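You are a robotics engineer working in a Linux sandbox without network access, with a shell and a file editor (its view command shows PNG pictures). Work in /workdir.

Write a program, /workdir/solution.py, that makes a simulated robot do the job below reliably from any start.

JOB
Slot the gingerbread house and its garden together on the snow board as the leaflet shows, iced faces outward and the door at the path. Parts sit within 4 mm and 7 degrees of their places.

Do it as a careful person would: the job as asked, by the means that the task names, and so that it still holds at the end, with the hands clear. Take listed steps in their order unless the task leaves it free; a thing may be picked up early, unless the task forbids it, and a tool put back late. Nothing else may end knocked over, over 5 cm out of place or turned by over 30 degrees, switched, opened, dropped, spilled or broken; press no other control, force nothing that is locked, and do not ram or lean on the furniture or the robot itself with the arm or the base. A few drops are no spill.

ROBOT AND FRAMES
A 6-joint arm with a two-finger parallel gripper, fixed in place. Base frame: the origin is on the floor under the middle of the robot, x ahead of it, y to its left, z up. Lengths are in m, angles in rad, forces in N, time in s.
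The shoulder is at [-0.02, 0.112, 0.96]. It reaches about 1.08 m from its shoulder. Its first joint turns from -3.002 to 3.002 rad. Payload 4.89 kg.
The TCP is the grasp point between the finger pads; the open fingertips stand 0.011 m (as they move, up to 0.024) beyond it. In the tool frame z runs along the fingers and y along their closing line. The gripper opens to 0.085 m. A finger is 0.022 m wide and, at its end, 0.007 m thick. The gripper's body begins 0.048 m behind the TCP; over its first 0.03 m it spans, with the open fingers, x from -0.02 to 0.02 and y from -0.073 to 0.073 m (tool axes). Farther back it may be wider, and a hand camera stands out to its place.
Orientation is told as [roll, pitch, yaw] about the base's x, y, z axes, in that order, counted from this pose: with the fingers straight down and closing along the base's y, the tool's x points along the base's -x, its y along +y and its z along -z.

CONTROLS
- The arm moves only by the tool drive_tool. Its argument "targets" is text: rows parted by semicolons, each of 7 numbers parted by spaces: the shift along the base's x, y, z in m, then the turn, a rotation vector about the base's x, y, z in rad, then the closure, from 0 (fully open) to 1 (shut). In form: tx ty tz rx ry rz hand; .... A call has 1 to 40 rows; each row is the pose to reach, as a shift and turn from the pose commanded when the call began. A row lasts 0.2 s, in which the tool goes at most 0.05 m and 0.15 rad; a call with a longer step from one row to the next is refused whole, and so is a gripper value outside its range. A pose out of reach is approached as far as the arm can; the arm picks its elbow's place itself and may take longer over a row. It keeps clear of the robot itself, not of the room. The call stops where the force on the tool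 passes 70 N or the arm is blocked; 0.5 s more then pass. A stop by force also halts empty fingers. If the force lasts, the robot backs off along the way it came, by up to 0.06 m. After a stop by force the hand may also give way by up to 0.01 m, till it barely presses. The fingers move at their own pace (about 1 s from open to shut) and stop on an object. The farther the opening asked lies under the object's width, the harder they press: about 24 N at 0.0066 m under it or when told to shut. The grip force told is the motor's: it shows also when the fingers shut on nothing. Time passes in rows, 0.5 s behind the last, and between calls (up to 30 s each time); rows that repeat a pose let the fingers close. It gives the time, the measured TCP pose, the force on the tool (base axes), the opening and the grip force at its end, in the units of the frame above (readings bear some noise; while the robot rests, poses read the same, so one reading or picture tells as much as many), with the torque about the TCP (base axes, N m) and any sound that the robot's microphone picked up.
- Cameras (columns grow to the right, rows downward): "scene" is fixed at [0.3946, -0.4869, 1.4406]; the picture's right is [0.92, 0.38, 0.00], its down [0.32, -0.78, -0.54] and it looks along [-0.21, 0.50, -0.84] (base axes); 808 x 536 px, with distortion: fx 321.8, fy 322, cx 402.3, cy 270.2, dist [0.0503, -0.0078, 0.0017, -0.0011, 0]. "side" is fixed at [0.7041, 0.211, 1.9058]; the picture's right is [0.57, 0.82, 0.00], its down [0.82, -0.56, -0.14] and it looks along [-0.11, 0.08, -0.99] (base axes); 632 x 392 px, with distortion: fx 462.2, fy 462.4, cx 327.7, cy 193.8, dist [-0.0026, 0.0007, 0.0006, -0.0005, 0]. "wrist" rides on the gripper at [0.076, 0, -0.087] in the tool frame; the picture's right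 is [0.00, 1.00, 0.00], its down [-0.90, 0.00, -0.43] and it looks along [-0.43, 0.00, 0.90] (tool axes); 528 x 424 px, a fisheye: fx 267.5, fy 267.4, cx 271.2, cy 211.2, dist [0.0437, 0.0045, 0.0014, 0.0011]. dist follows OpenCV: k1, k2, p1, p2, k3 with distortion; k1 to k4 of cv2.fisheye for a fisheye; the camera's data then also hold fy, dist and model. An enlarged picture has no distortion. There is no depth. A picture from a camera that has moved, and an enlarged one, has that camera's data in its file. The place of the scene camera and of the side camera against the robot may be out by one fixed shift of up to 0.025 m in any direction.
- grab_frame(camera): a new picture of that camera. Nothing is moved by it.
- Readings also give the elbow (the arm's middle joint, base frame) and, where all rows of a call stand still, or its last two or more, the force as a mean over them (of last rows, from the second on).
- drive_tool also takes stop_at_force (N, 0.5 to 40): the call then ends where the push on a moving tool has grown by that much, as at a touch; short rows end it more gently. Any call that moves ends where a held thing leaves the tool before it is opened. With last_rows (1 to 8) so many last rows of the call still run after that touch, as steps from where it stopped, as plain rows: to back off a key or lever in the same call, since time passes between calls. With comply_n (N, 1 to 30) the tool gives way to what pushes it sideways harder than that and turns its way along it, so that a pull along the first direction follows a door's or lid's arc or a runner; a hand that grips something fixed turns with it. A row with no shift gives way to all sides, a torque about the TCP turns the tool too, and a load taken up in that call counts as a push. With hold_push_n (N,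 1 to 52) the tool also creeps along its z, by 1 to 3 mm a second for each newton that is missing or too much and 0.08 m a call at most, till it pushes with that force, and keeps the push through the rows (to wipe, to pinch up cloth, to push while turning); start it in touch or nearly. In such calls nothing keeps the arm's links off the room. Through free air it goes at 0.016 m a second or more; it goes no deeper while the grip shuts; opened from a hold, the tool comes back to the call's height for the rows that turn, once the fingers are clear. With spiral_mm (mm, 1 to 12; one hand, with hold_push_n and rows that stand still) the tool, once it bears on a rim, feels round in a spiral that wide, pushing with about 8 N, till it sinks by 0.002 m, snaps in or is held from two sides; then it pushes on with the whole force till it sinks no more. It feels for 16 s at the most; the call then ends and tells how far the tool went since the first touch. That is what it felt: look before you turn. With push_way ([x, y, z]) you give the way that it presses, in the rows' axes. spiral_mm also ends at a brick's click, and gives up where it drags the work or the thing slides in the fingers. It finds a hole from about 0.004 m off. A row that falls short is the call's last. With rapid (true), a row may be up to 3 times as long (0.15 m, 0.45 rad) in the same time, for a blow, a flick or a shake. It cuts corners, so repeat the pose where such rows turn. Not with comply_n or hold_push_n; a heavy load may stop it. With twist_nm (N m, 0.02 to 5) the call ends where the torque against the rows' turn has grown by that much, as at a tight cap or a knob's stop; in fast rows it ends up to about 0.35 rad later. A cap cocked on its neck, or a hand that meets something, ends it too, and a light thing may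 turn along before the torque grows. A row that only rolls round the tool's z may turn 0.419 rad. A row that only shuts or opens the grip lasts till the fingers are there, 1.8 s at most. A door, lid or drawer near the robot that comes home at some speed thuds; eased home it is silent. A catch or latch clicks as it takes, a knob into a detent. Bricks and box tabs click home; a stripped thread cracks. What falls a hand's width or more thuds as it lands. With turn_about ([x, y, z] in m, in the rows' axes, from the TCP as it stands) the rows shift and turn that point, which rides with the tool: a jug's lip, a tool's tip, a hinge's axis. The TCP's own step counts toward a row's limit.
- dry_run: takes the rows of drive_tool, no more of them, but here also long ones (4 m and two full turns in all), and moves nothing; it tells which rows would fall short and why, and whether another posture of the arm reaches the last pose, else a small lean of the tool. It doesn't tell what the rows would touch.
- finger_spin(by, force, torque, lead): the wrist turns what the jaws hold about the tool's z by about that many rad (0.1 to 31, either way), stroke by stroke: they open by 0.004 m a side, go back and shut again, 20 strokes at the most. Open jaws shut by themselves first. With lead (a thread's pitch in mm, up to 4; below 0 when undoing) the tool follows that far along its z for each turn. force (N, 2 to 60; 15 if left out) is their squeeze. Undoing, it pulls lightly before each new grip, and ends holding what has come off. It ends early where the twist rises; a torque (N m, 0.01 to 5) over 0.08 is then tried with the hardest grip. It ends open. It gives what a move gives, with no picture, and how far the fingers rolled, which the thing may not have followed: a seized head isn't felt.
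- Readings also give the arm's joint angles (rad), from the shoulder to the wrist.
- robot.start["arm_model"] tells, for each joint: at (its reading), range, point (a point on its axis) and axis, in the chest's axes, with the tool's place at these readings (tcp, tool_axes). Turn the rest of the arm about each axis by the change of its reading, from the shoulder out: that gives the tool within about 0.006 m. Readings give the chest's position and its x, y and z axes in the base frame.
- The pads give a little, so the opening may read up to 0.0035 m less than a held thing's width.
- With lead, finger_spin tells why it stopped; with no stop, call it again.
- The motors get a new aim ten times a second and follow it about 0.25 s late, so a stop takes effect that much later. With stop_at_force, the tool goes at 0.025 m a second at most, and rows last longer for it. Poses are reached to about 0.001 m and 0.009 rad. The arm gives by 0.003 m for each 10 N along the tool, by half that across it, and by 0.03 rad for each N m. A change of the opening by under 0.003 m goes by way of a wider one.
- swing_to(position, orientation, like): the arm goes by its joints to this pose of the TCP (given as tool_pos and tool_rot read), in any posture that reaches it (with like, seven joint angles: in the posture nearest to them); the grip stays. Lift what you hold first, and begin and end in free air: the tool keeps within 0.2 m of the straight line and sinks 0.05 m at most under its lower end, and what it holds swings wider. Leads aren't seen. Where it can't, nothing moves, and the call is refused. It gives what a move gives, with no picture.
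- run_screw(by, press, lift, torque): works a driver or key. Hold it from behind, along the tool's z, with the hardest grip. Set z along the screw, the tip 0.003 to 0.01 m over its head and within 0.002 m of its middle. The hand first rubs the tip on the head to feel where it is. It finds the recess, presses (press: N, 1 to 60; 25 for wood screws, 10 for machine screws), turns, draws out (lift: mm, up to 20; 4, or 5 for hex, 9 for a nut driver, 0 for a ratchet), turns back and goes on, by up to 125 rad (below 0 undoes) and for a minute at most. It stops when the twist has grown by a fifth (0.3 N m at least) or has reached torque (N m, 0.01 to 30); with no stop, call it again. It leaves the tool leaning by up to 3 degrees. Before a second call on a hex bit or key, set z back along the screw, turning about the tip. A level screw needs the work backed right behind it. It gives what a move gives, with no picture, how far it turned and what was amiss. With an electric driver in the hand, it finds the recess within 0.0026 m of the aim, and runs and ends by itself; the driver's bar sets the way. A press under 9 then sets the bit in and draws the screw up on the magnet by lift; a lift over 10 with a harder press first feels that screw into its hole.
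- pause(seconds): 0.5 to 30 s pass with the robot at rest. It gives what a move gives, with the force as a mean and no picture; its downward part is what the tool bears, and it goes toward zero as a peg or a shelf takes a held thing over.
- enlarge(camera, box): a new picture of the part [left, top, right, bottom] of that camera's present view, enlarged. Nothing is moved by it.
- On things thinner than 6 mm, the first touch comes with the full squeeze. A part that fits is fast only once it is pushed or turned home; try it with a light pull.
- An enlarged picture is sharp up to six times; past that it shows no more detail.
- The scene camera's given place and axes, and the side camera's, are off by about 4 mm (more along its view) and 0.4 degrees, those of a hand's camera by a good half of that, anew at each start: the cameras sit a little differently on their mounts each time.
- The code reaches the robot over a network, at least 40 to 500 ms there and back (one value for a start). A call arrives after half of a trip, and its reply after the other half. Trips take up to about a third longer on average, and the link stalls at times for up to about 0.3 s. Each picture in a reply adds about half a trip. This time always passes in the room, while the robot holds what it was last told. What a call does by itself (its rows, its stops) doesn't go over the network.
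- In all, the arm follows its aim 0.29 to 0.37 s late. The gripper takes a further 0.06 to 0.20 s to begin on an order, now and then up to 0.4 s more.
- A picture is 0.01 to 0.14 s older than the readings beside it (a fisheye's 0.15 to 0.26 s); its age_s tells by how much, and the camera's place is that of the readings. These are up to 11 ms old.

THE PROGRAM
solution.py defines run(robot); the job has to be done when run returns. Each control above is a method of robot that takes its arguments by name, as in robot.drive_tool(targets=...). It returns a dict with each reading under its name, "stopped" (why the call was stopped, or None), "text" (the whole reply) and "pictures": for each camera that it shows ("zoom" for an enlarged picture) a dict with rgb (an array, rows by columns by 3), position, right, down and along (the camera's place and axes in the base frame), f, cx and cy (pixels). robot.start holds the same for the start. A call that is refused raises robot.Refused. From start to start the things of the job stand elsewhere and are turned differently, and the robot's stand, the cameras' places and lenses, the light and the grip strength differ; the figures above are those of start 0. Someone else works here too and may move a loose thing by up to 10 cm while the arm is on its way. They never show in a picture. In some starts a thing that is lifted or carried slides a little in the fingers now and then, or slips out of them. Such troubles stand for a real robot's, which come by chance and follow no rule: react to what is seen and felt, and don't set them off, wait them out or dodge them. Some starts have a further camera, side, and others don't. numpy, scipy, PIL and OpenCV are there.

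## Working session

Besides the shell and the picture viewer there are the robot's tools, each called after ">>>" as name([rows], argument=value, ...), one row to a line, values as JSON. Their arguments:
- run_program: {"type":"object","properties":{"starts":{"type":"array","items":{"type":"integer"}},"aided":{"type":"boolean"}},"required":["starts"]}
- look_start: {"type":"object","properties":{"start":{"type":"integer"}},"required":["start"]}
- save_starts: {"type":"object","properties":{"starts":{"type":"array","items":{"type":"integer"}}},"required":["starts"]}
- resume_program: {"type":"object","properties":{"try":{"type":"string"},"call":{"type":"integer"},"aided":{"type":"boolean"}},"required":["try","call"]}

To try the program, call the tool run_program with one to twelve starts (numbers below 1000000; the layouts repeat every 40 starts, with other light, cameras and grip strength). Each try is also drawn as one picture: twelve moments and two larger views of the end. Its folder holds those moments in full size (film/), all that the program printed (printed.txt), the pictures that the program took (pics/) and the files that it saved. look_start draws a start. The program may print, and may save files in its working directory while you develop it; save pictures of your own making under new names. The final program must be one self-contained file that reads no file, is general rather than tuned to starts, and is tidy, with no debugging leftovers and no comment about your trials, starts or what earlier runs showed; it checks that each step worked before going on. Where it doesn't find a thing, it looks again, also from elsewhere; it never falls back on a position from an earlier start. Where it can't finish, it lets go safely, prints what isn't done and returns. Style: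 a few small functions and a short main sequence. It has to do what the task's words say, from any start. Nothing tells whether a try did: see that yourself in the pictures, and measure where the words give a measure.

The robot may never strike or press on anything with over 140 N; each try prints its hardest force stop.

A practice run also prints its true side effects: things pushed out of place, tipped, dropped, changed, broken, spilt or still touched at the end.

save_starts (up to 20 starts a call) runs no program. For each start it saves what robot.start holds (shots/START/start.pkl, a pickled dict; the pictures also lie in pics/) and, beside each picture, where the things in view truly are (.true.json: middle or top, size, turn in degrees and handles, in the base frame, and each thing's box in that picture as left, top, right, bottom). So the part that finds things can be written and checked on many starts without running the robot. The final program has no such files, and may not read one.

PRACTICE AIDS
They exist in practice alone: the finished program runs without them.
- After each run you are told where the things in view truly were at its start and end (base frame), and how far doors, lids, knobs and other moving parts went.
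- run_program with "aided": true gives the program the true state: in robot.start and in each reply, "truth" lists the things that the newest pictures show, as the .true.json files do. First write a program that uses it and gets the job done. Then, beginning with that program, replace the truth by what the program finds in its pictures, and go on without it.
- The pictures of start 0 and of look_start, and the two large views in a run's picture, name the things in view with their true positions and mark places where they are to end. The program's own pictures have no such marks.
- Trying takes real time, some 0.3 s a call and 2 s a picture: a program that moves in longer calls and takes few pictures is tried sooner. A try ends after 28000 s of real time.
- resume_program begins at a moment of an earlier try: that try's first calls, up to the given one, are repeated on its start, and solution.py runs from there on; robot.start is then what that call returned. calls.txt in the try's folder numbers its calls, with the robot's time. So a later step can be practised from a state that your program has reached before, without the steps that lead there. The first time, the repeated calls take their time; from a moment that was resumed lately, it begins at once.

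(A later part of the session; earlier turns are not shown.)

```bash
cd /workdir; cat src/h_job.py
```

```text
# ---------------------------------------------------------------- the job

HOME = shift(*HOUSE)
GROOVE, SLOT, TAB = (11, 11, (1.2, 0.7)), (32, 66, (1.5, 1.5)), (11.5, 11.5, (1.5, 1.2))
HOLE, LAID = (11, 11, (1.5, 1.5)), (0, 4, (1, 1))
STEPS = (
    [('wall', HOME @ spin(Z, side) @ shift(0, -42, -SUNK) @ STAND, GROOVE) for side in (-90, 90)]
    + [(kind, HOME @ spin(Z, side) @ shift(0, -47.2) @ STAND, SLOT)
       for kind, side in (('window gable', 180), ('door gable', 0))]
    + [('roof', HOME @ spin(Z, side) @ shift(z=112) @ spin(Y, 45) @ shift(48.4), TAB) for side in (180, 0)]
    + [('stick', HOME @ shift(z=118.8) @ STAND, LAID),
       ('forked fir', shift(*FIR_GROOVE, -SUNK) @ STAND, GROOVE),
       ('pointed fir', shift(*FIR_GROOVE) @ spin(Z, 90) @ STAND, SLOT)]
    + [('lollipop', shift(*at, 46 - SUNK), HOLE) for at in HOLES]
    + [('fence', shift(*at, -SUNK) @ STAND, GROOVE) for at in FENCE_GROOVES])
TURNABLE = {'lollipop': [spin(Z, angle) for angle in range(15, 360, 15)],
            **{kind: [spin(Y, 180)] for kind in ('stick', 'forked fir', 'pointed fir', 'fence')}}
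PAST_UPRIGHT, DRAG, BRUSH = 1.8, 30, 1.2
RESTING = {'roof': [np.eye(4)], 'stick': [shift(z=6) @ STAND], 'lollipop': [shift(z=9) @ spin(Y, 81)]}
FLAT = [shift(0, -35, 3.5) @ spin(Y, face) for face in (0, 180)]
OVERHANG_FROM = {'wall': 49, 'window gable': 72, 'door gable': 72}
TRIES = [(0, 0), (0, 0), (0, 1), (0, -1), (1, 0), (-1, 0), (0, 0), (1, 1), (-1, -1), (-1, 1), (1, -1), (0, 2), (0, -2)]


def off_by(thing, goal):
    """Distance of the thing's middle and angle in degrees from the goal."""
    middle, angle = apply(inv(thing.pose), thing.middle()), apart(thing.pose, goal)[1]
    if thing.kind in ('lollipop', 'stick'):
        middle, angle = -18.5 * Z * (thing.kind == 'lollipop'), np.degrees(np.arccos(min(thing.pose[:3, 2] @ goal[:3, 2], 1)))
    return norm(apply(thing.pose, middle) - apply(goal, middle)), angle


def sits(thing, goal, within):
    """Whether the thing is that near the goal, and that many degrees and a half more."""
    return np.less(off_by(thing, goal), (within, 1.5 * within)).all()


class Job(Scout):
    """Takes the things to their seats."""

    def __init__(self, robot):
        super().__init__(robot)
        self.done = {}

    def seats(self, step):
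        kind, goal, joint = step
        return [Seat(self.board, goal @ turn, *joint) for turn in [np.eye(4)] + TURNABLE.get(kind, [])]

    def parking(self, thing):
        """Free places where the thing can be put down to be taken anew: in a rack, over the table's edge or on it."""
        seats = [Seat(rack, shift(0, y, -SUNK) @ STAND @ spin(Y, turn), *GROOVE)
                 for rack, (row, y), turn in product(self.things, RACK_ROWS.items(), (0, 180))
                 if rack.kind == 'rack' and thing.kind.endswith(row)]
        seats += [Seat(self.table, shift(x, OVERHANG_FROM[thing.kind], 3.5) @ spin(axis, 180), *LAID)
                  for x in sorted(range(-500, 501, 25), key=abs) for axis in (X, Z) if thing.kind in OVERHANG_FROM]
        lying = (Seat(self.table, pose(at) @ spin(Z, yaw) @ resting, *LAID) for at in self.table_spots()
                 for yaw in (-90, 90, 0, 180, -45, -135) for resting in RESTING.get(thing.kind, FLAT))
        for seat in chain(seats, lying):
            beads = carried(seat.pose, thing.beads())
            if min(other.gap(beads, 10) for other in self.others(thing) if other is not seat.base) > 9:
                yield seat

    def table_spots(self):
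        """Points on the table, in its frame, from the middle of its near edge outward."""
        spots = np.array(sorted(grid(range(-480, 481, 40), range(42, 400, 40), [0]), key=norm))
        return spots[self.top.distance(apply(self.table.pose, spots)) < -35]

    def direct(self, thing, step):
        """A grip that serves from where the thing is to its seat in the step, with that seat; or None."""
        choices = grips(thing)
        if thing.kind == 'lollipop':
            choices = [grip._replace(cost=grip.cost + 3 * abs(grip.tool[2, 1]))
                       for grip in choices if grip.tool[2, 0] < 0.1 - 0.5 * (thing.pose[2, 2] < 0.9)]
        return self.planner.transfer(thing, self.planner.picks(thing, choices), self.seats(step))

    def detour(self, thing, step, picks):
        """One of the grips and a place for parking, if possible one from where the thing can go on; or None."""
        where, lift, fallback = thing.pose, thing.lift, None
        for seat in islice(self.parking(thing), 150 if picks else 0):
            plan = self.planner.transfer(thing, picks, [seat])
            thing.pose, thing.lift = seat.pose, seat.lift
            onward = plan and self.direct(thing, step)
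            thing.pose, thing.lift = where, lift
            if onward:
                return plan
            fallback = fallback or plan
        return fallback

    def plan(self, thing, step):
        """A grip, and the step's seat, a place on the way or, for mere setting down, no seat; None without a grip."""
        plan = self.direct(thing, step) or self.detour(thing, step, self.planner.picks(thing, grips(thing)))
        if plan is None:
            picks = self.planner.picks(thing, odd_grips(thing), GRAZE)
            plan = self.detour(thing, step, picks) or picks and (min(picks, key=lambda grip: grip.cost), None)
        return plan or None

    def play(self):
        """How far the held thing is likely to be off in the fingers, along and about the tool's axes."""
        wobble = 1.5 if self.held.kind == 'lollipop' else 0.1 if self.grip.width < 15 else 0.5
        return np.array([0.6, 0.15, 0.6, wobble, max(wobble, 0.5), wobble])

    def against_table(self, eye, points, outward):
        """That part of a contour behind which the eye sees the table rather than the room."""
        behind = eye + (points - eye) * (eye[2] - self.planner.level) / np.maximum(eye[2] - points[:, 2:], 1)
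        backed = self.top.distance(behind * (1, 1, 0) + self.planner.level * Z) < 0
        return points[backed], outward[backed]

    def showing_poses(self, seat):
        """Poses near the seat in which the cameras see how the held thing sits in the fingers, the best first."""
        hover = pose(seat.lift) @ seat.pose @ inv(self.hold)
        spots = [self.on_board(*at, 70) for at in ((0, -50), (90, 0), (-90, 0), (0, -170))]
        upright = self.arm.rolled(spot(hover), -Z, self.arm.posture(hover).roll)
        tools = [pose(at) @ spin(Z, turn) @ pose(turn=turn_of(like))
                 for like, turns in ((hover, (0, 45, -45, 90, -90)), (upright, range(0, 360, 45)))
                 for turn in turns for at in [spot(hover) + 70 * Z] + spots]
        poorer = []
        for tool in [hover] + tools:
            thing = Thing(self.held.kind, tool @ self.hold)
            if tool is hover or self.planner.gap([tool], self.hand(), self.held) >= ROOM < self.arm.posture(tool).slack:
                eyes = [spot(tool @ self.arm.camera)] + [spot(self.scene.whole.camera())] * self.scene_works
                contours = [self.against_table(eye, *in_sight(thing, eye, self.others(self.held), self.arm.beads(tool)))
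                            for eye in eyes]
                poorer.append((doubt(thing, contours, tool @ PADS, 5 * self.play()), tool))
                if poorer[-1][0] < 0.55:
                    yield poorer.pop()[1]
        yield from (tool for _, tool in sorted(poorer, key=lambda option: option[0]))

    def show(self, seat):
        """Measures how the held thing sits, in up to three showing poses; tells whether one could be reached."""
        shares = []
        for tool in self.showing_poses(seat):
            if self.travel(tool):
                shares.append(self.check_hold(seat.base, True))
                if shares[-1] > 0.5 or len(shares) == 3:
                    break
        return bool(shares)

    def check_place(self, thing):
        """Refines the thing's pose from where the hand is now; tells whether the thing is still there."""
        view = self.wrist.look(apply(self.arm.pose, (15, 0, HOVER + 25)), 50 if thing.kind == 'lollipop' else 90)
        if thing.base:
            self.track(thing.base, view)
            return fit([thing], [view], self.things, (0.5, 0.1, 0.5, 0.3, 0.1, 0.3)).share > 0.3
        if thing.kind in LOOSE_KINDS:
            return examine(thing, [view], self.things, self.table) > 0.4
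        return fit([thing], [view], self.things, (0.7,) * 6, reaches=(4, 3, 1.5, 1)).share > 0.4

    def close_on(self, thing, grip):
        """Shuts the fingers, gently on the brittle firs; tells whether they hold the thing."""
        self.arm.open_to(grip.width - (3.5 if 'fir' in thing.kind else 5))
        return self.holds(grip)

    def pick(self, thing, grip):
        """Takes the thing and lifts it clear; tells whether that worked."""
        expected = thing.pose @ grip.tool
        if not self.travel(expected @ shift(z=-HOVER), grip.opening):
            self.planner.barred.append(expected)
            return False
        believed = thing.pose
        if not self.check_place(thing):
            thing.pose = believed
            self.lost(thing)
            return False
        tool = thing.pose @ grip.tool
        if thing.kind == 'lollipop':
            tool = pose(spot(thing.pose) - spot(believed)) @ expected
        if thing.kind in EDGE_HOLDS and grip.width > 10 and abs(thing.pose[2, 2]) > 0.7:
            tool = shift(z=-BRUSH) @ tool
        if apart(tool, expected)[0] > 5 or off_by(thing, believed)[1] > 8:
            return False
        self.arm.move(tool @ shift(z=-FINGERTIP), step=15)
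        self.arm.settle(tool @ shift(z=-FINGERTIP), within=1)
        if self.arm.move(tool, step=5, stop_at_force=8) or apart(self.arm.pose, tool)[0] < 2:
            self.arm.settle(tool, within=0.9)
            if self.close_on(thing, grip):
                miss = inv(self.arm.pose) @ tool
                self.hold = pose(spot(miss) * (1, 0, 1), turn_of(miss) * Y) @ grip.skew @ inv(tool) @ thing.pose
                self.held, self.first_hold, self.grip, thing.base = thing, self.hold, grip, None
                self.arm.move(pose(thing.lift) @ tool, step=6)
                self.check_grip()
                return True
        self.arm.open_to(grip.opening)
        self.arm.move(tool @ shift(z=-HOVER), step=10)
        self.lost(thing)
        return False

    def lost(self, thing, guesses=()):
        """Finds the thing again: in its base if that was moved, else wherever it lies."""
        base = thing.base
        if base:
            self.check_base(base)
        self.things.remove(thing)
        try:
            self.relocate(thing, guesses)
        finally:
            self.things.append(thing)

    def check_hold(self, base, shown):
        """Measures how the thing sits in the fingers now, and where the base is; gives the share of it that is met.

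        It may have slid at any time. Only in a showing pose is it searched for in all the ways that it can turn.
        """
        thing, loose, searches = self.held, self.play(), [(1, 0, 14, 0, 0, 0)]
        views = [self.wrist.look(apply(self.arm.pose, (20, 0, 50)), 60 if thing.kind == 'lollipop' else 80)]
        views += [self.scene.look(thing.middle(), 100)] if self.scene_works else []
        tool = views[0].tool
        thing.pose = tool @ self.hold
        self.track(base, views[0])
        if shown:
            thing.pose = tool @ self.first_hold
            searches.append((6, 0, 14, 15 * loose[3], 25, 15 * loose[5]))
        match = follow([thing], views, self.things, tool @ PADS, loose if shown else np.minimum(loose, 0.4), searches)
        if shown and thing.kind == 'lollipop':
            rival = Thing(thing.kind, thing.pose)
            if match.share < 0.6 and examine_lollipop(rival, views, self.others(thing)).hits > 1.2 * match.hits:
                thing.pose = rival.pose
            thing.pose = frame(spot(thing.pose), (tool @ self.first_hold)[:3, 0], thing.pose[:3, 2])
        self.hold = inv(tool) @ thing.pose
        return match.share

    def lower(self, goal, up, heights, force):
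        """Lowers the held thing through these heights over its goal; tells whether it met nothing."""
        before = self.arm.force
        rows = [pose(up * height) @ goal @ inv(self.hold) for height in [*heights, heights[-1], heights[-1]]]
        through = self.arm.drive(rows, stop_at_force=2 * force)
        self.check_grip()
        return through and (self.arm.force - before) @ up < force

    def insert(self, seat, offset):
        """One try to feel the held thing into its seat; tells whether it sits there."""
        thing, up, along = self.held, seat.up, seat.pose[:3, 0]
        force = 1.5 if 'fir' in thing.kind else 2.5
        goal = pose(offset[0] * seat.slack[0] * along + offset[1] * seat.slack[1] * np.cross(up, along)) @ seat.pose
        above = pose(up * (seat.clear + 3)) @ goal @ inv(self.hold)
        entered = self.arm.move(above, step=5, stop_at_force=6)
        self.check_grip()
        if entered:
            self.arm.settle(above, apply(self.hold, (0, 0, -46 * (thing.kind == 'lollipop'))), 0.4)
            heights = [*np.arange(seat.clear + 2, seat.clear - 3, -1), *np.arange(seat.clear - 3, seat.rim + 3, -4),
                       *np.arange(min(seat.rim + 3, seat.clear - 3), max(seat.rim - 4, 0), -1)]
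            entered = not seat.rim or self.lower(goal, up, heights, force)
        if entered:
            self.lower(goal, up, [*np.arange(seat.rim - 4, 3, -3), 3, 2, 1, 0.2], 2 * force)
            self.check_hold(seat.base, False)
            if sits(thing, seat.pose, 3.2):
                return True
        self.arm.move(pose(seat.lift) @ goal @ inv(self.hold), step=8)
        self.check_grip()
        return False

    def let_go(self, seat):
        thing, self.held = self.held, None
        thing.pose, thing.lift = seat.pose, seat.lift
        thing.base = None if seat.base is self.table else seat.base
        self.arm.open_to(self.grip.opening)
        self.arm.move(self.arm.aim @ shift(z=-HOVER), step=12)

    def workable(self, seats):
        """The best of the seats for the held thing as it now sits in the fingers, or None."""
        self.held.pose = self.arm.aim @ self.hold
        plan = self.planner.transfer(self.held, [self.grip._replace(tool=inv(self.hold))], seats, -1)
        return plan and plan[1]

    def put(self, seat, spares=()):
        """Takes the held thing to the seat or an equal spare, feels it in and lets go; tells whether that worked."""
        for number, offset in enumerate(TRIES):
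            if number % 4 == 3 and seat.base is not self.table:
                self.check_base(seat.base)
            seat = self.show(seat) and (self.workable([seat]) or self.workable(spares))
            if not seat:
                return False
            hover = pose(seat.lift) @ seat.pose @ inv(self.hold)
            if max(apart(self.arm.aim, hover)) > 15:
                if not self.travel(hover):
                    self.planner.barred.append(seat.pose @ inv(self.hold))
                    return False
                self.check_hold(seat.base, False)
            if self.insert(seat, offset):
                self.let_go(seat)
                return True
        return False

    def put_aside(self):
        """Parks the held thing; tells whether that worked."""
        seats = (seat for seat in self.parking(self.held) if self.workable([seat]))
        return any(self.put(seat) for seat in islice(seats, 2))

    def set_down(self):
        """Lowers the held thing, however it hangs, till it touches a free part of the table, and lets go."""
        for at in apply(self.table.pose, self.table_spots()):
            tools = [self.arm.rolled(at + height * Z, -Z, 0) for height in (160, 100, 40)]
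            beads = np.vstack([carried(tool, self.hand()) for tool in tools])
            free = min(other.gap(beads, 30) for other in self.others(self.held)) > 29
            if free and self.planner.gap(tools[::2], FINGER_SWEEP) > 0 and self.travel(tools[0]):
                break
        self.arm.move(shift(z=self.planner.level - self.arm.aim[2, 3]) @ self.arm.aim, step=5, stop_at_force=3)
        self.held.pose, self.held = self.arm.pose @ self.hold, None
        self.arm.open_to(self.grip.opening)

    def inspect(self, thing, step, within):
        """Tells whether the thing sits that near to where the step wants it, as seen from two or three sides."""
        seat = min(self.seats(step), key=lambda seat: apart(seat.pose, thing.pose)[1])
        if not sits(thing, seat.pose, 10):
            return False
        about, loose, ranges = {
            'lollipop': (seat.pose @ shift(z=-40), (0.3, 0.3, 0.3, 4, 4, 0.01), (0, 0, 6, 10, 10, 0)),
            'stick': (seat.pose, (1, 1, 2, 1, 1, 0.01), (1, 1, 14, 0, 0, 0)),
        }.get(thing.kind, (seat.pose, (1, 1, 1, 2, 1, 1), (8, 8, 3, 6, 0, 12)))
        thing.pose, thing.base, thing.lift, share = seat.pose, self.board, seat.lift, 0
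        for views in self.views_of(thing, seat.pose[:3, 2]):
            if len(views) > 1:
                thing.pose = seat.pose
                share = follow([thing], views, self.things, about, loose, [ranges]).share
                if share > 0.5 and sits(thing, seat.pose, within):
                    return True
        if share < 0.4:
            thing.base = None
            self.lost(thing)
        return False

    def straighten(self, thing, seat):
        """Pushes a lollipop that leans in its hole just past upright, where the rim holds it; tells whether it could."""
        lean = unit(thing.pose[:3, 2] * (1, 1, 0))
        choices = [grip for grip in grips(thing) if abs((thing.pose @ grip.tool)[:3, 1] @ lean) > 0.99]
        past = pose(spot(seat.pose) - spot(thing.pose) - PAST_UPRIGHT * lean)
        pushed = seat._replace(local=inv(self.board.pose) @ pose(-5 * lean) @ past @ thing.pose)
        grip, _ = self.planner.transfer(thing, self.planner.picks(thing, choices), [pushed]) or (None, None)
        if grip is None or not self.travel(thing.pose @ grip.tool @ shift(z=-HOVER), grip.opening):
            return False
        tool = thing.pose @ grip.tool
        if self.arm.move(tool, step=6, stop_at_force=4):
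            end = pose(lean * (grip.width - self.arm.width) / 2) @ past @ tool
            self.arm.move(end, step=2)
            self.arm.settle(end, within=0.4)
            self.arm.move(past @ tool, step=3)
        self.arm.move(self.arm.aim @ shift(z=-HOVER), step=10)
        return True

    def drags(self, thing):
        """Poses in which the shut fingers touch the thing from above, ways to slide it, and what these are worth."""
        outward, hand = unit((thing.middle() - self.arm.shoulder) * (1, 1, 0)), gripper_beads(0)
        for yaw in range(0, 360, 30):
            way = spin(Z, yaw + heading(thing.pose[:3, 0]))[:3, 0] * DRAG
            shifted = Thing(thing.kind, pose(0.6 * way) @ thing.pose)
            room = [other.gap(carried(shifted.pose, thing.beads()), 15) for other in self.others(thing)]
            if min(room) < -1.5 or self.top.distance(shifted.middle()[None])[0] > -30:
                continue
            for (lean, nearer), flip in product(((0, 0), (1, 0), (1, 30), (1, 42)), (1, -1)):
                column = thing.middle() - nearer * outward + np.outer(np.arange(-30, 30), Z)
                tool = frame((0, 0, 0), flip * (outward if lean else way), lean * outward - Z)
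                tips = carried(tool, hand[hand[:, 2] > FINGERTIP - 5])
                tip = tips[tips[:, 2] < tips[:, 2].min() + 0.1].mean(0)
                for top in column[thing.distance(column, 1) < 0.1][-1:]:
                    touch = pose(top - way / 4 - tip[:3] + tip[3] * Z) @ tool
                    if self.planner.gap([touch, pose(way) @ touch, shift(z=10) @ touch], hand, thing) > 0.5 \
                            and thing.gap(carried(touch, hand), 5) > -1.5:
                        yield touch, way, sum(room) - lean * (50 + way @ outward) - nearer

    def drag(self, thing):
        """Slides the thing under a fingertip to where the fingers have more room for it; tells whether it could."""
        touch, way, _ = max(self.drags(thing), key=lambda option: option[2], default=(None,) * 3)
        if touch is None or not self.travel(shift(z=10) @ touch, 0):
            return False
        self.arm.move(shift(z=-4) @ touch, step=1, stop_at_force=2)
        pressed = shift(z=-1.2) @ self.arm.aim
        self.arm.move(pressed, pose(way) @ pressed, step=3, stop_at_force=12)
        self.arm.move(self.arm.aim @ shift(z=-HOVER), step=10)
        self.lost(thing)
        return True

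    def carry(self, thing, grip, seat, spares):
        """Takes the thing to the seat or an equal spare; failing that, puts it down elsewhere and finds it anew."""
        try:
            if not self.pick(thing, grip) or seat and self.put(seat, spares) or self.put_aside():
                return
            self.set_down()
        except Dropped:
            self.held = None
        self.arm.move(self.arm.aim @ shift(z=-HOVER), step=10)
        self.lost(thing, [seat.pose] if seat else [])

    def move(self, thing, step):
        """Takes the thing to its seat or, where no grip serves for that, to a place on the way."""
        base = thing.base
        if thing.kind == 'lollipop' and base and self.straighten(thing, self.seats(step)[0]):
            return
        grip, seat = self.plan(thing, step) or (None, None)
        if grip:
            self.carry(thing, grip, seat, self.seats(step) if seat and seat.base is self.board else [])
            if base and not np.allclose(grip.skew, np.eye(4)):
                self.check_base(base)
        elif not self.drag(thing):
            raise Trouble('the %s cannot be taken where it is' % thing.kind)

    def next_thing(self, kind):
        """The leftmost of the unplaced things of that kind."""
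        self.look_for(kind)
        found = [thing for thing in self.things if thing.kind == kind and thing not in self.done.values()]
        if not found:
            raise Trouble('no %s was found' % kind)
        return min(found, key=lambda thing: apply(inv(self.board.pose), thing.middle())[0])

    def do(self, number):
        """Does the step, or does it again if its thing no longer sits."""
        step = STEPS[number]
        within = 2.7 if step[0] == 'lollipop' and number not in self.done else 3.3
        thing = self.done.pop(number, None) or self.next_thing(step[0])
        for _ in range(12):
            if self.inspect(thing, step, within):
                self.done[number] = thing
                return
            self.move(thing, step)
        raise Trouble('the %s could not be put in its place' % step[0])

    def give_up(self):
        """Puts down what is held, in a free place, and takes the hand clear."""
        with suppress(Dropped):
            if self.held and not self.put_aside():
                self.set_down()
        self.arm.move(self.arm.aim @ shift(z=-HOVER), step=10)


def run(robot):
    job = Job(robot)
    try:
        job.survey()
        for number in range(len(STEPS)):
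            job.do(number)
        for number, (kind, _, _) in enumerate(STEPS):
            if kind in ('stick', 'pointed fir', 'lollipop'):
                job.do(number)
    except (Trouble, robot.Refused) as trouble:
        job.give_up()
        print('Stopped, because %s.' % trouble)
        print('Not done:', ', '.join(step[0] for number, step in enumerate(STEPS) if number not in job.done))
```

```bash
cd /workdir; cat src/a_core.py src/b_shapes.py src/c_arm.py
```

```text
"""Builds the gingerbread house and its garden in the order of the leaflet.

Lengths are in mm and poses are 4 x 4 matrices. Things are found by fitting the edges of their
shapes to pictures of the hand camera, which is first calibrated on the snow board.
"""
from collections import namedtuple
from contextlib import suppress
from functools import cache
from itertools import chain, islice, product

import cv2
import numpy as np
from scipy.linalg import block_diag
from scipy.ndimage import gaussian_filter, gaussian_filter1d
from scipy.spatial.transform import Rotation

X, Y, Z = np.eye(3)
deg = np.radians
inv = np.linalg.inv
norm = np.linalg.norm


class Trouble(Exception):
    """A step could not be done."""


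# ---------------------------------------------------------------- poses

def pose(position=(0, 0, 0), turn=(0, 0, 0)):
    matrix = np.eye(4)
    matrix[:3, :3] = cv2.Rodrigues(np.array(turn, float))[0]
    matrix[:3, 3] = position
    return matrix


def frame(position, x_axis, z_axis):
    matrix = pose(position)
    z_axis = unit(z_axis)
    y_axis = unit(np.cross(z_axis, x_axis))
    matrix[:3, :3] = np.column_stack([np.cross(y_axis, z_axis), y_axis, z_axis])
    return matrix


def shift(x=0.0, y=0.0, z=0.0):
    return pose((x, y, z))


def spin(axis, degrees):
    return pose(turn=np.asarray(axis) * deg(degrees))


def unit(vector):
    return np.asarray(vector, float) / (norm(vector, axis=-1, keepdims=True) + 1e-12)


def apply(matrix, points):
    return np.asarray(points, float) @ matrix[:3, :3].T + matrix[:3, 3]


def spot(matrix):
    return matrix[:3, 3]


def turn_of(matrix):
    return Rotation.from_matrix(matrix[:3, :3]).as_rotvec()


def heading(vector):
    return np.degrees(np.arctan2(vector[1], vector[0]))


def apart(a, b):
    """Distance and angle in degrees between two poses."""
    return norm(spot(a) - spot(b)), np.degrees(norm(turn_of(inv(a) @ b)))


def grid(*axes):
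    return np.array(list(product(*axes)), float)


# ---------------------------------------------------------------- solids

def wound(ring, sense):
    ring = np.array(ring, float)
    return ring if sense * cv2.contourArea(np.float32(ring), True) > 0 else ring[::-1]


def box(x, y, width, height):
    return [(x + i * width / 2, y + j * height / 2) for i, j in ((-1, -1), (1, -1), (1, 1), (-1, 1))]


def circle(radius, corners=24):
    return radius * np.exp(2j * np.pi * np.arange(corners) / corners).view(float).reshape(-1, 2)


def mirrored(half):
    return list(half) + [(-x, y) for x, y in half[::-1] if x]


def dotted(starts, ends, spacing):
    """Points spread over line segments, and the number of the segment for each."""
    counts = np.ceil(norm(ends - starts, axis=1) / spacing).astype(int)
    index = np.repeat(np.arange(len(starts)), counts)
    share = np.concatenate([(np.arange(count) + 0.5) / count for count in counts] + [[]])
    return starts[index] + share[:, None] * (ends - starts)[index], index


class Prism:
    """An outline with holes in the xy plane, drawn out along z."""

    def __init__(self, colour, outline, z_range, holes=()):
        rings = [wound(outline, 1)] + [wound(hole, -1) for hole in holes]
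        self.colour = colour
        self.start = np.vstack(rings)
        self.run = np.vstack([np.roll(ring, -1, 0) - ring for ring in rings])
        self.normal = np.cross(np.pad(unit(self.run), ((0, 0), (0, 1))), Z)
        self.normal_before = np.cross(np.pad(unit(np.vstack([r - np.roll(r, 1, 0) for r in rings])),
                                             ((0, 0), (0, 1))), Z)
        self.low = np.append(self.start.min(0), z_range[0])
        self.high = np.append(self.start.max(0), z_range[1])
        self.corners = np.array([(x, y, z) for x, y in rings[0] for z in z_range])

    def distance(self, points):
        """Distance from the surface, below 0 inside."""
        u, v = points[:, :1] - self.start[:, 0], points[:, 1:2] - self.start[:, 1]
        du, dv = self.run.T
        share = np.clip((u * du + v * dv) / (du * du + dv * dv), 0, 1)
        gap = np.hypot(u - share * du, v - share * dv).min(1)
        inside = (((v < 0) != (v < dv)) & ((u * dv - v * du) * dv < 0)).sum(1) % 2
        flat = np.where(inside, -gap, gap)
        tall = np.maximum(self.low[2] - points[:, 2], points[:, 2] - self.high[2])
        return np.where((flat > 0) & (tall > 0), np.hypot(flat, tall), np.maximum(flat, tall))

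    def contour(self, eye, spacing):
        """Points and outward directions of the edges that stand against the background.

        White on white shows only as shade, so of board and table the rims of the top face are taken instead.
        """
        low = np.column_stack([self.start, np.full(len(self.start), self.low[2])])
        run, rise = np.pad(self.run, ((0, 0), (0, 1))), Z * (self.high[2] - self.low[2])
        facing = np.sum((eye - low) * self.normal, 1) > 0
        facing_before = np.sum((eye - low) * self.normal_before, 1) > 0
        convex = np.cross(self.normal_before, self.normal)[:, 2] > 0
        starts, ends = np.vstack([low + rise, low, low]), np.vstack([low + rise + run, low + run, low + rise])
        outward = np.vstack([self.normal + Z, self.normal - Z, self.normal + self.normal_before])
        seen = np.concatenate([facing != (eye[2] > self.high[2]), facing != (eye[2] < self.low[2]),
                               (facing != facing_before) & convex])
        if self.colour in ('snow', 'table'):
            outward[:, 2], seen = 0, np.arange(len(seen)) < len(low)
        points, index = dotted(starts[seen], ends[seen], spacing)
        along, outward = unit(ends - starts)[seen][index], unit(outward)[seen][index]
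        across = unit(np.cross(along, eye - points))
        return points, across * np.sign(np.sum(across * outward, 1))[:, None]

    def beads(self):
        """Balls (x, y, z, radius) that fill the solid out roughly."""
        size = self.high - self.low
        radius = size.min() / 2
        cells = grid(*[np.linspace(low + radius, high - radius, int(length / 7) + 1)
                       for low, high, length in zip(self.low, self.high, size)])
        cells = cells[self.distance(cells) < -0.4 * radius]
        return np.column_stack([cells, np.full(len(cells), radius)])


class Ball:
    def __init__(self, colour, centre, radius):
        self.colour, self.centre, self.radius = colour, np.array(centre, float), radius
        self.low, self.high = self.centre - radius, self.centre + radius
        self.corners = grid(*zip(self.low, self.high))

    def distance(self, points):
        return norm(points - self.centre, axis=1) - self.radius

    def contour(self, eye, spacing):
        sight, sine = unit(eye - self.centre), self.radius / norm(eye - self.centre)
        radial = circle(1, int(7 * self.radius / spacing) + 1) @ frame(eye, (0.5, 0.7, 0.1), sight)[:3, :2].T
        outward = sight * sine + radial * np.sqrt(1 - sine ** 2)
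        return self.centre + self.radius * outward, outward

    def beads(self):
        return np.array([[*self.centre, self.radius]])


class Scallops:
    """The lines of icing on a roof panel."""
    colour = 'icing'

    def __init__(self):
        rows, y = grid((-41.25, -25.1, 15.45, 31.6), np.arange(-57, 58, 3)).T
        sine, cosine = np.sin(y * np.pi / 20.17), np.cos(y * np.pi / 20.17)
        smooth = abs(sine) > 0.3
        self.points = np.column_stack([rows + 10.9 * abs(sine), y, np.full(len(y), 7.3)])[smooth]
        self.along = (Y + np.outer(1.7 * np.sign(sine) * cosine, X))[smooth]

    def contour(self, eye, spacing):
        across = unit(np.cross(self.along, eye - self.points))
        return np.vstack([self.points + 0.9 * across, self.points - 0.9 * across]), np.vstack([across, -across])


class Thing:
    """Solids that move together, where they are believed to be, and the board or rack that they stand in."""

    def __init__(self, kind, where, base=None):
        self.kind, self.pose, self.base = kind, where, base
        self.solids, self.lift = SHAPES[kind], 26 * Z

    def middle(self):
        return apply(self.pose, (self.solids[0].low + self.solids[0].high) / 2)

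    def radius(self):
        return norm(self.solids[0].high - self.solids[0].low) / 2

    def beads(self):
        return np.vstack([solid.beads() for solid in self.solids])

    def distance(self, points, enough):
        """How far the points are from the surface, counted up to what is enough."""
        points, distance = apply(inv(self.pose), points), np.zeros(len(points)) + enough
        for solid in self.solids:
            near = np.maximum(solid.low - points, points - solid.high).max(1) < distance
            if near.any():
                distance[near] = np.minimum(distance[near], solid.distance(points[near]))
        return distance

    def gap(self, beads, enough):
        """The smallest gap to the balls (x, y, z, radius), counted up to what is enough."""
        return np.min(self.distance(beads[:, :3], enough + beads[:, 3]) - beads[:, 3])

    def crossings(self, starts, ends):
        """Each solid's colour, and the share of the way from the starts to the ends at which it is met, or inf."""
        starts, ends = np.broadcast_arrays(apply(inv(self.pose), starts), apply(inv(self.pose), ends))
        ray = ends - starts + 1e-9
        for solid in self.solids:
            limits = np.stack([(solid.low - starts) / ray, (solid.high - starts) / ray])
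            enter, leave = np.maximum(limits.min(0).max(1), 0), np.minimum(limits.max(0).min(1), 1)
            near, met = leave > enter, np.full(len(ray), np.inf)
            if near.any():
                steps = enter[near, None] + (leave - enter)[near, None] * np.linspace(0.03, 0.97, 16)
                probes = starts[near, None] + steps[..., None] * ray[near, None]
                met[near] = np.where(solid.distance(probes.reshape(-1, 3)).reshape(-1, 16) < -0.02, steps, np.inf).min(1)
            yield solid.colour, met

    def hides(self, points, eye):
        return np.isfinite([met for _, met in self.crossings(points, eye)]).any(0)

    def outline(self, eye, things):
        """Colour, points and outward directions of each contour, where the eye sees it against another colour."""
        spacing, things = np.clip(self.radius() / 35, 1, 4), {self, *things}
        for solid in self.solids + ([SCALLOPS] if self.kind == 'roof' else []):
            points, outward = solid.contour(apply(inv(self.pose), eye), spacing)
            points, outward = apply(self.pose, points), outward @ self.pose[:3, :3].T
            shown = np.ones(len(points), bool)
            for thing in things:
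                shown[shown] = ~thing.hides((points + 0.15 * outward)[shown], eye)
            if solid.colour in LOOK_ALIKES:
                beside = eye + 2000 * unit((points + 1.5 * outward)[shown] - eye)
                colours, met = zip((None, np.ones(len(beside))), *chain(*[t.crossings(eye, beside) for t in things]))
                shown[shown] = ~np.isin(colours, LOOK_ALIKES[solid.colour])[np.argmin(met, 0)]
            yield solid.colour, points[shown], outward[shown]


# ---------------------------------------------------------------- the kit

def plate(half_outline, holes=()):
    """A biscuit with its bottom edge along x, y up and its iced face toward z."""
    return [Prism('biscuit', mirrored(half_outline), (-3.5, 3.5), holes)]


def slot(x, end, depth):
    """A chamfered slot in an edge that runs toward +x (depth above 0) or toward -x."""
    way = np.sign(depth)
    return [(x + way * across, end + way * deep) for across, deep in
            ((-6.1, 0), (-4.1, 2), (-4.1, abs(depth)), (4.1, abs(depth)), (4.1, 2), (6.1, 0))]


GABLE_SIDE = slot(42, 0, 33) + [(62, 0), (62, 50), (39.6, 72.4), (44.2, 77), (45.6, 82.7), (38.5, 89.8),
                                (32.9, 88.3), (28.3, 83.7), (0, 112)]
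FENCE_GROOVES, HOLES, FIR_GROOVE, HOUSE = [(-97, -82), (53, -82)], [(-48, -82), (4, -82)], (97, -10), (-22, 34)
RACK_ROWS = {'fence': -75, 'fir': -25, 'wall': 25, 'gable': 75}
THICK, SUNK = 16, 11
SHAPES = {
    'table': [Prism('table', box(0, 800, 2400, 1600), (-700, 0))],
    'stand': [Prism('steel', box(-40, -42, 290, 350), (-900, -160)), Prism('steel', circle(80, 8), (-160, 80))],
    'board': [Prism('snow', box(0, 0, 274, 215), (-THICK, 0),
                    [box(HOUSE[0] + x, HOUSE[1], 8, 130) for x in (-42, 42)]
                    + [box(*at, 62, 8) for at in FENCE_GROOVES + [FIR_GROOVE]] + [box(*at, 5, 5) for at in HOLES])],
    'rack': [Prism('wood', box(0, 0, 150, 190), (-THICK, 0))],
    'leaflet': [Prism('paper', [(-97, 0), (97, 0), (97, 265)], (-210, 210))],
    'rest': [Prism('wood', box(0, 0, 88, 28), (0, 4))]
    + [Prism('wood', box(x, y, 8, 7), (4, 14)) for x, y in grid((-40, 40), (-10.5, 10.5))],
    'wall': plate([(64, 0), (64, 74)] + slot(47.2, 74, -31.4)),
    'window gable': plate(GABLE_SIDE),
    'door gable': plate([(0, 44), (7, 42), (12, 37), (14, 30), (14, 0)] + GABLE_SIDE),
    'forked fir': plate([(30, 0), (30, 17), (19.2, 37), (24.8, 37), (13.7, 58), (18.9, 58), (7.8, 77)]
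                        + slot(0, 77, -33.8)[:3]),
    'pointed fir': plate(slot(0, 0, 33.6)[3:] + [(30, 0), (30, 5.5), (19.2, 26), (24.8, 26), (13.7, 47), (18.9, 47),
                                                 (0, 80)]),
    'fence': plate([(30, 0), (30, 37), (22.5, 45), (15, 37), (15, 31), (7.5, 31), (7.5, 37), (0, 45)]),
    'roof': [Prism('biscuit', box(0, 0, 96, 128), (0, 7), [box(0, y, 18, 9.6) for y in (-47.2, 47.2)]),
             Prism('red', circle(8.5), (7, 15.5)), Ball('red', (0, 0, 15.5), 8.5)],
    'stick': [Prism('striped', circle(6), (-55, 55))],
    'lollipop': [Ball('red', (0, 0, 0), 9), Prism('white', circle(2, 12), (-44.3, -8.5)),
                 Ball('white', (0, 0, -45.3), 1.2)],
}
SHAPES.update(panel=SHAPES['roof'][:1], ball=SHAPES['lollipop'][:1])
SCALLOPS = Scallops()
LOOK_ALIKES = {'biscuit': ['biscuit'], 'wood': ['wood', 'biscuit'], 'red': ['red'], 'white': ['snow', 'paper'],
               'striped': ['snow', 'paper']}
STAND = spin(X, 90)


# ---------------------------------------------------------------- the arm

UPPER_ARM, FOREARM, SIDE_STEP, WRIST_LINK, HAND_LENGTH = 425, 392, 134, 100, 242
NEAREST, ROLL_LIMIT, BEND_LIMIT = 250, 171, 269
FINGERTIP, PADS = 24, shift(z=13)
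Posture = namedtuple('Posture', 'span roll slack beads')


def fingertip(opening):
    """How far the fingers' ends stand beyond the TCP."""
    return FINGERTIP - 13 * (max(opening - 10, 0) / 75) ** 2


@cache
def gripper_beads(opening):
    """Balls (x, y, z, radius) that make up fingers, linkage, body and camera in the tool frame."""
    inner, tip = opening / 2, fingertip(opening)
    side = np.vstack([
        grid((-7, 0, 7), [inner + 4], tip - np.arange(4, 38, 6.5), [4]),
        grid((-3, 3), [inner + 8], tip - np.arange(14, 38, 7), [6]),
        grid((-7, 7), [inner + 12], [tip - 46], [12]), grid((-6, 6), [inner + 22], [tip - 54], [13]),
        grid((-6, 6), [0.7 * inner + 30], [tip - 68], [15]), grid((-5, 5), [0.3 * inner + 46], [-68], [16]),
        grid((-5, 5), (12, 32), [-68], [17])])
    body = np.vstack([grid([0], [0], np.arange(-100, -190, -25), [39]), grid([-43], (-12, 12), (-95, -108), [17]),
                      grid((52, 80), (-10, 10), [-99], [18])])
    return np.vstack([side, side * (1, -1, 1, 1), body])


FINGER_SWEEP = np.vstack([gripper_beads(opening) for opening in (19, 52, 85)])


def carried(matrix, beads):
    return np.column_stack([apply(matrix, beads[:, :3]), beads[:, 3]])


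class Arm:
    """The robot's calls in terms of poses, and the geometry of its joints."""

    def __init__(self, robot):
        self.robot = robot
        self.shoulder = 1000 * np.add(robot.start['chest position'], robot.start['arm_model']['point'][0])
        self.read(robot.start)
        self.aim, self.opening, self.camera, self.camera_readings = self.pose, self.width, None, []

    def read(self, reply):
        turn = Rotation.from_euler('xyz', reply['tool_rot']).as_rotvec()
        self.pose = pose(1000 * np.array(reply['tool_pos']), turn) @ spin(Y, 180)
        self.force, self.width = np.array(reply['ft_force']), 1000 * reply['grip_width']
        self.squeeze = reply['gripper_force']

    def read_camera(self, told):
        """Refines where the hand camera sits in the tool frame, from one more of its told places."""
        self.camera_readings.append(inv(self.pose) @ told)
        mean = np.mean(self.camera_readings, 0)
        self.camera = frame(spot(mean), mean[:3, 0], mean[:3, 2])

    def posture(self, tool):
        """How far the arm is stretched, the last joint's angle, the room to their limits, and the wrist's links."""
        along = tool[:3, 2]
        wrist = spot(tool) - HAND_LENGTH * along
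        x, y, _ = wrist - self.shoulder
        swing = np.arctan2(y, x) - np.arcsin(min(SIDE_STEP / np.hypot(x, y), 1))
        side = np.array([-np.sin(swing), np.cos(swing), 0])
        ahead = unit(np.cross(along, side))
        knuckle = wrist - WRIST_LINK * ahead
        reach, outward = knuckle - SIDE_STEP * side - self.shoulder, np.cross(side, Z)
        span = norm(reach)
        bend = (heading((reach[2], reach @ outward)) + heading((ahead @ outward, ahead[2]))
                + np.degrees(np.arccos(np.clip((span ** 2 + FOREARM ** 2 - UPPER_ARM ** 2) / (2 * span * FOREARM), -1, 1))))
        roll = heading((-ahead @ tool[:3, 0], np.cross(tool[:3, 0], ahead) @ along))
        slack = min(UPPER_ARM + FOREARM - span, span - NEAREST, 2 * (ROLL_LIMIT - abs(roll)),
                    3 * (BEND_LIMIT - bend), 300 * (0.95 - along @ side), 300 * (0.82 + along @ side))
        links = [wrist, knuckle, knuckle - 65 * side, knuckle - SIDE_STEP * side]
        return Posture(span, roll, slack, np.column_stack([links, np.full(4, 58)]))

    def beads(self, tool):
        """Balls that make up the whole arm at that pose."""
        wrist = self.posture(tool).beads
        side, reach = unit(wrist[1, :3] - wrist[3, :3]), wrist[3, :3] - self.shoulder
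        ahead = (UPPER_ARM ** 2 - FOREARM ** 2 + reach @ reach) / (2 * norm(reach))
        rise = np.sqrt(max(UPPER_ARM ** 2 - ahead ** 2, 0))
        elbow = self.shoulder + ahead * unit(reach) + rise * unit(np.cross(reach, side))
        links = np.vstack([np.linspace(self.shoulder, elbow, 9) + SIDE_STEP * side, np.linspace(elbow, wrist[3, :3], 9)])
        return np.vstack([carried(tool, gripper_beads(self.width)), wrist, np.column_stack([links, np.full(18, 58)])])

    def rolled(self, position, along, roll):
        """The pose with the fingers pointing that way and the last joint at that angle."""
        tool = frame(position, (0.6, 0.8, 0.1), along)
        return tool @ spin(Z, roll - self.posture(tool).roll)

    def glide(self, a, b, step=45, turn_step=7):
        """Poses on a straight way from a to b that keeps the last joint within its range."""
        rolls = self.posture(a).roll, self.posture(b).roll
        count = int(max(1, np.ceil(apart(a, b)[0] / step), np.ceil(apart(a, b)[1] / turn_step)))
        while True:
            blends = [(a + share * (b - a), np.interp(share, (0, 1), rolls)) for share in np.arange(1, count + 1) / count]
            poses = [self.rolled(spot(blend), blend[:3, 2], roll) for blend, roll in blends]
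            if max(apart(p, q)[1] for p, q in zip([a] + poses, poses)) <= turn_step + 0.1 or count > 300:
                return poses
            count += 1 + count // 10

    def drive(self, poses, **options):
        """Goes through the poses, one row each; tells whether it got through without a stop."""
        while poses:
            turns = [turn_of(target @ inv(self.aim)) for target in poses[:40]]
            count = next((i for i, turn in enumerate(turns) if norm(turn) > 2), len(turns))
            closure = np.clip(1 - self.opening / 85, 0, 1)
            rows = [' '.join('%.5f' % value for value in (*(spot(target) - spot(self.aim)) / 1000, *turn, closure))
                    for target, turn in zip(poses[:count], turns)]
            reply = self.robot.drive_tool(targets='; '.join(rows), **options)
            self.read(reply)
            self.aim, poses = poses[count - 1], poses[count:]
            if reply['stopped'] or np.greater(apart(self.pose, self.aim), (15, 5)).any():
                self.aim = self.pose
                return False
        return True

    def move(self, *targets, step=45, **options):
        poses = [self.aim]
        for target in targets:
            poses += self.glide(poses[-1], target, step) + [target] * 2
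        return self.drive(poses[1:-1], **options)

    def settle(self, target, point=(0, 0, 0), within=0.6):
        """Nudges the tool till the point, given in the tool frame, is where the target pose has it."""
        for _ in range(4):
            miss = apply(target, point) - apply(self.pose, point)
            twist = turn_of(target @ inv(self.pose))
            twist[abs(twist) < 0.006] = 0
            if norm(miss) < within and not twist.any():
                break
            pivot = pose(apply(target, point))
            self.aim = pivot @ pose(-0.8 * miss, -0.7 * twist) @ inv(pivot) @ target
            self.move(target)

    def open_to(self, opening):
        self.opening = opening
        self.drive([self.aim] * 2)
```

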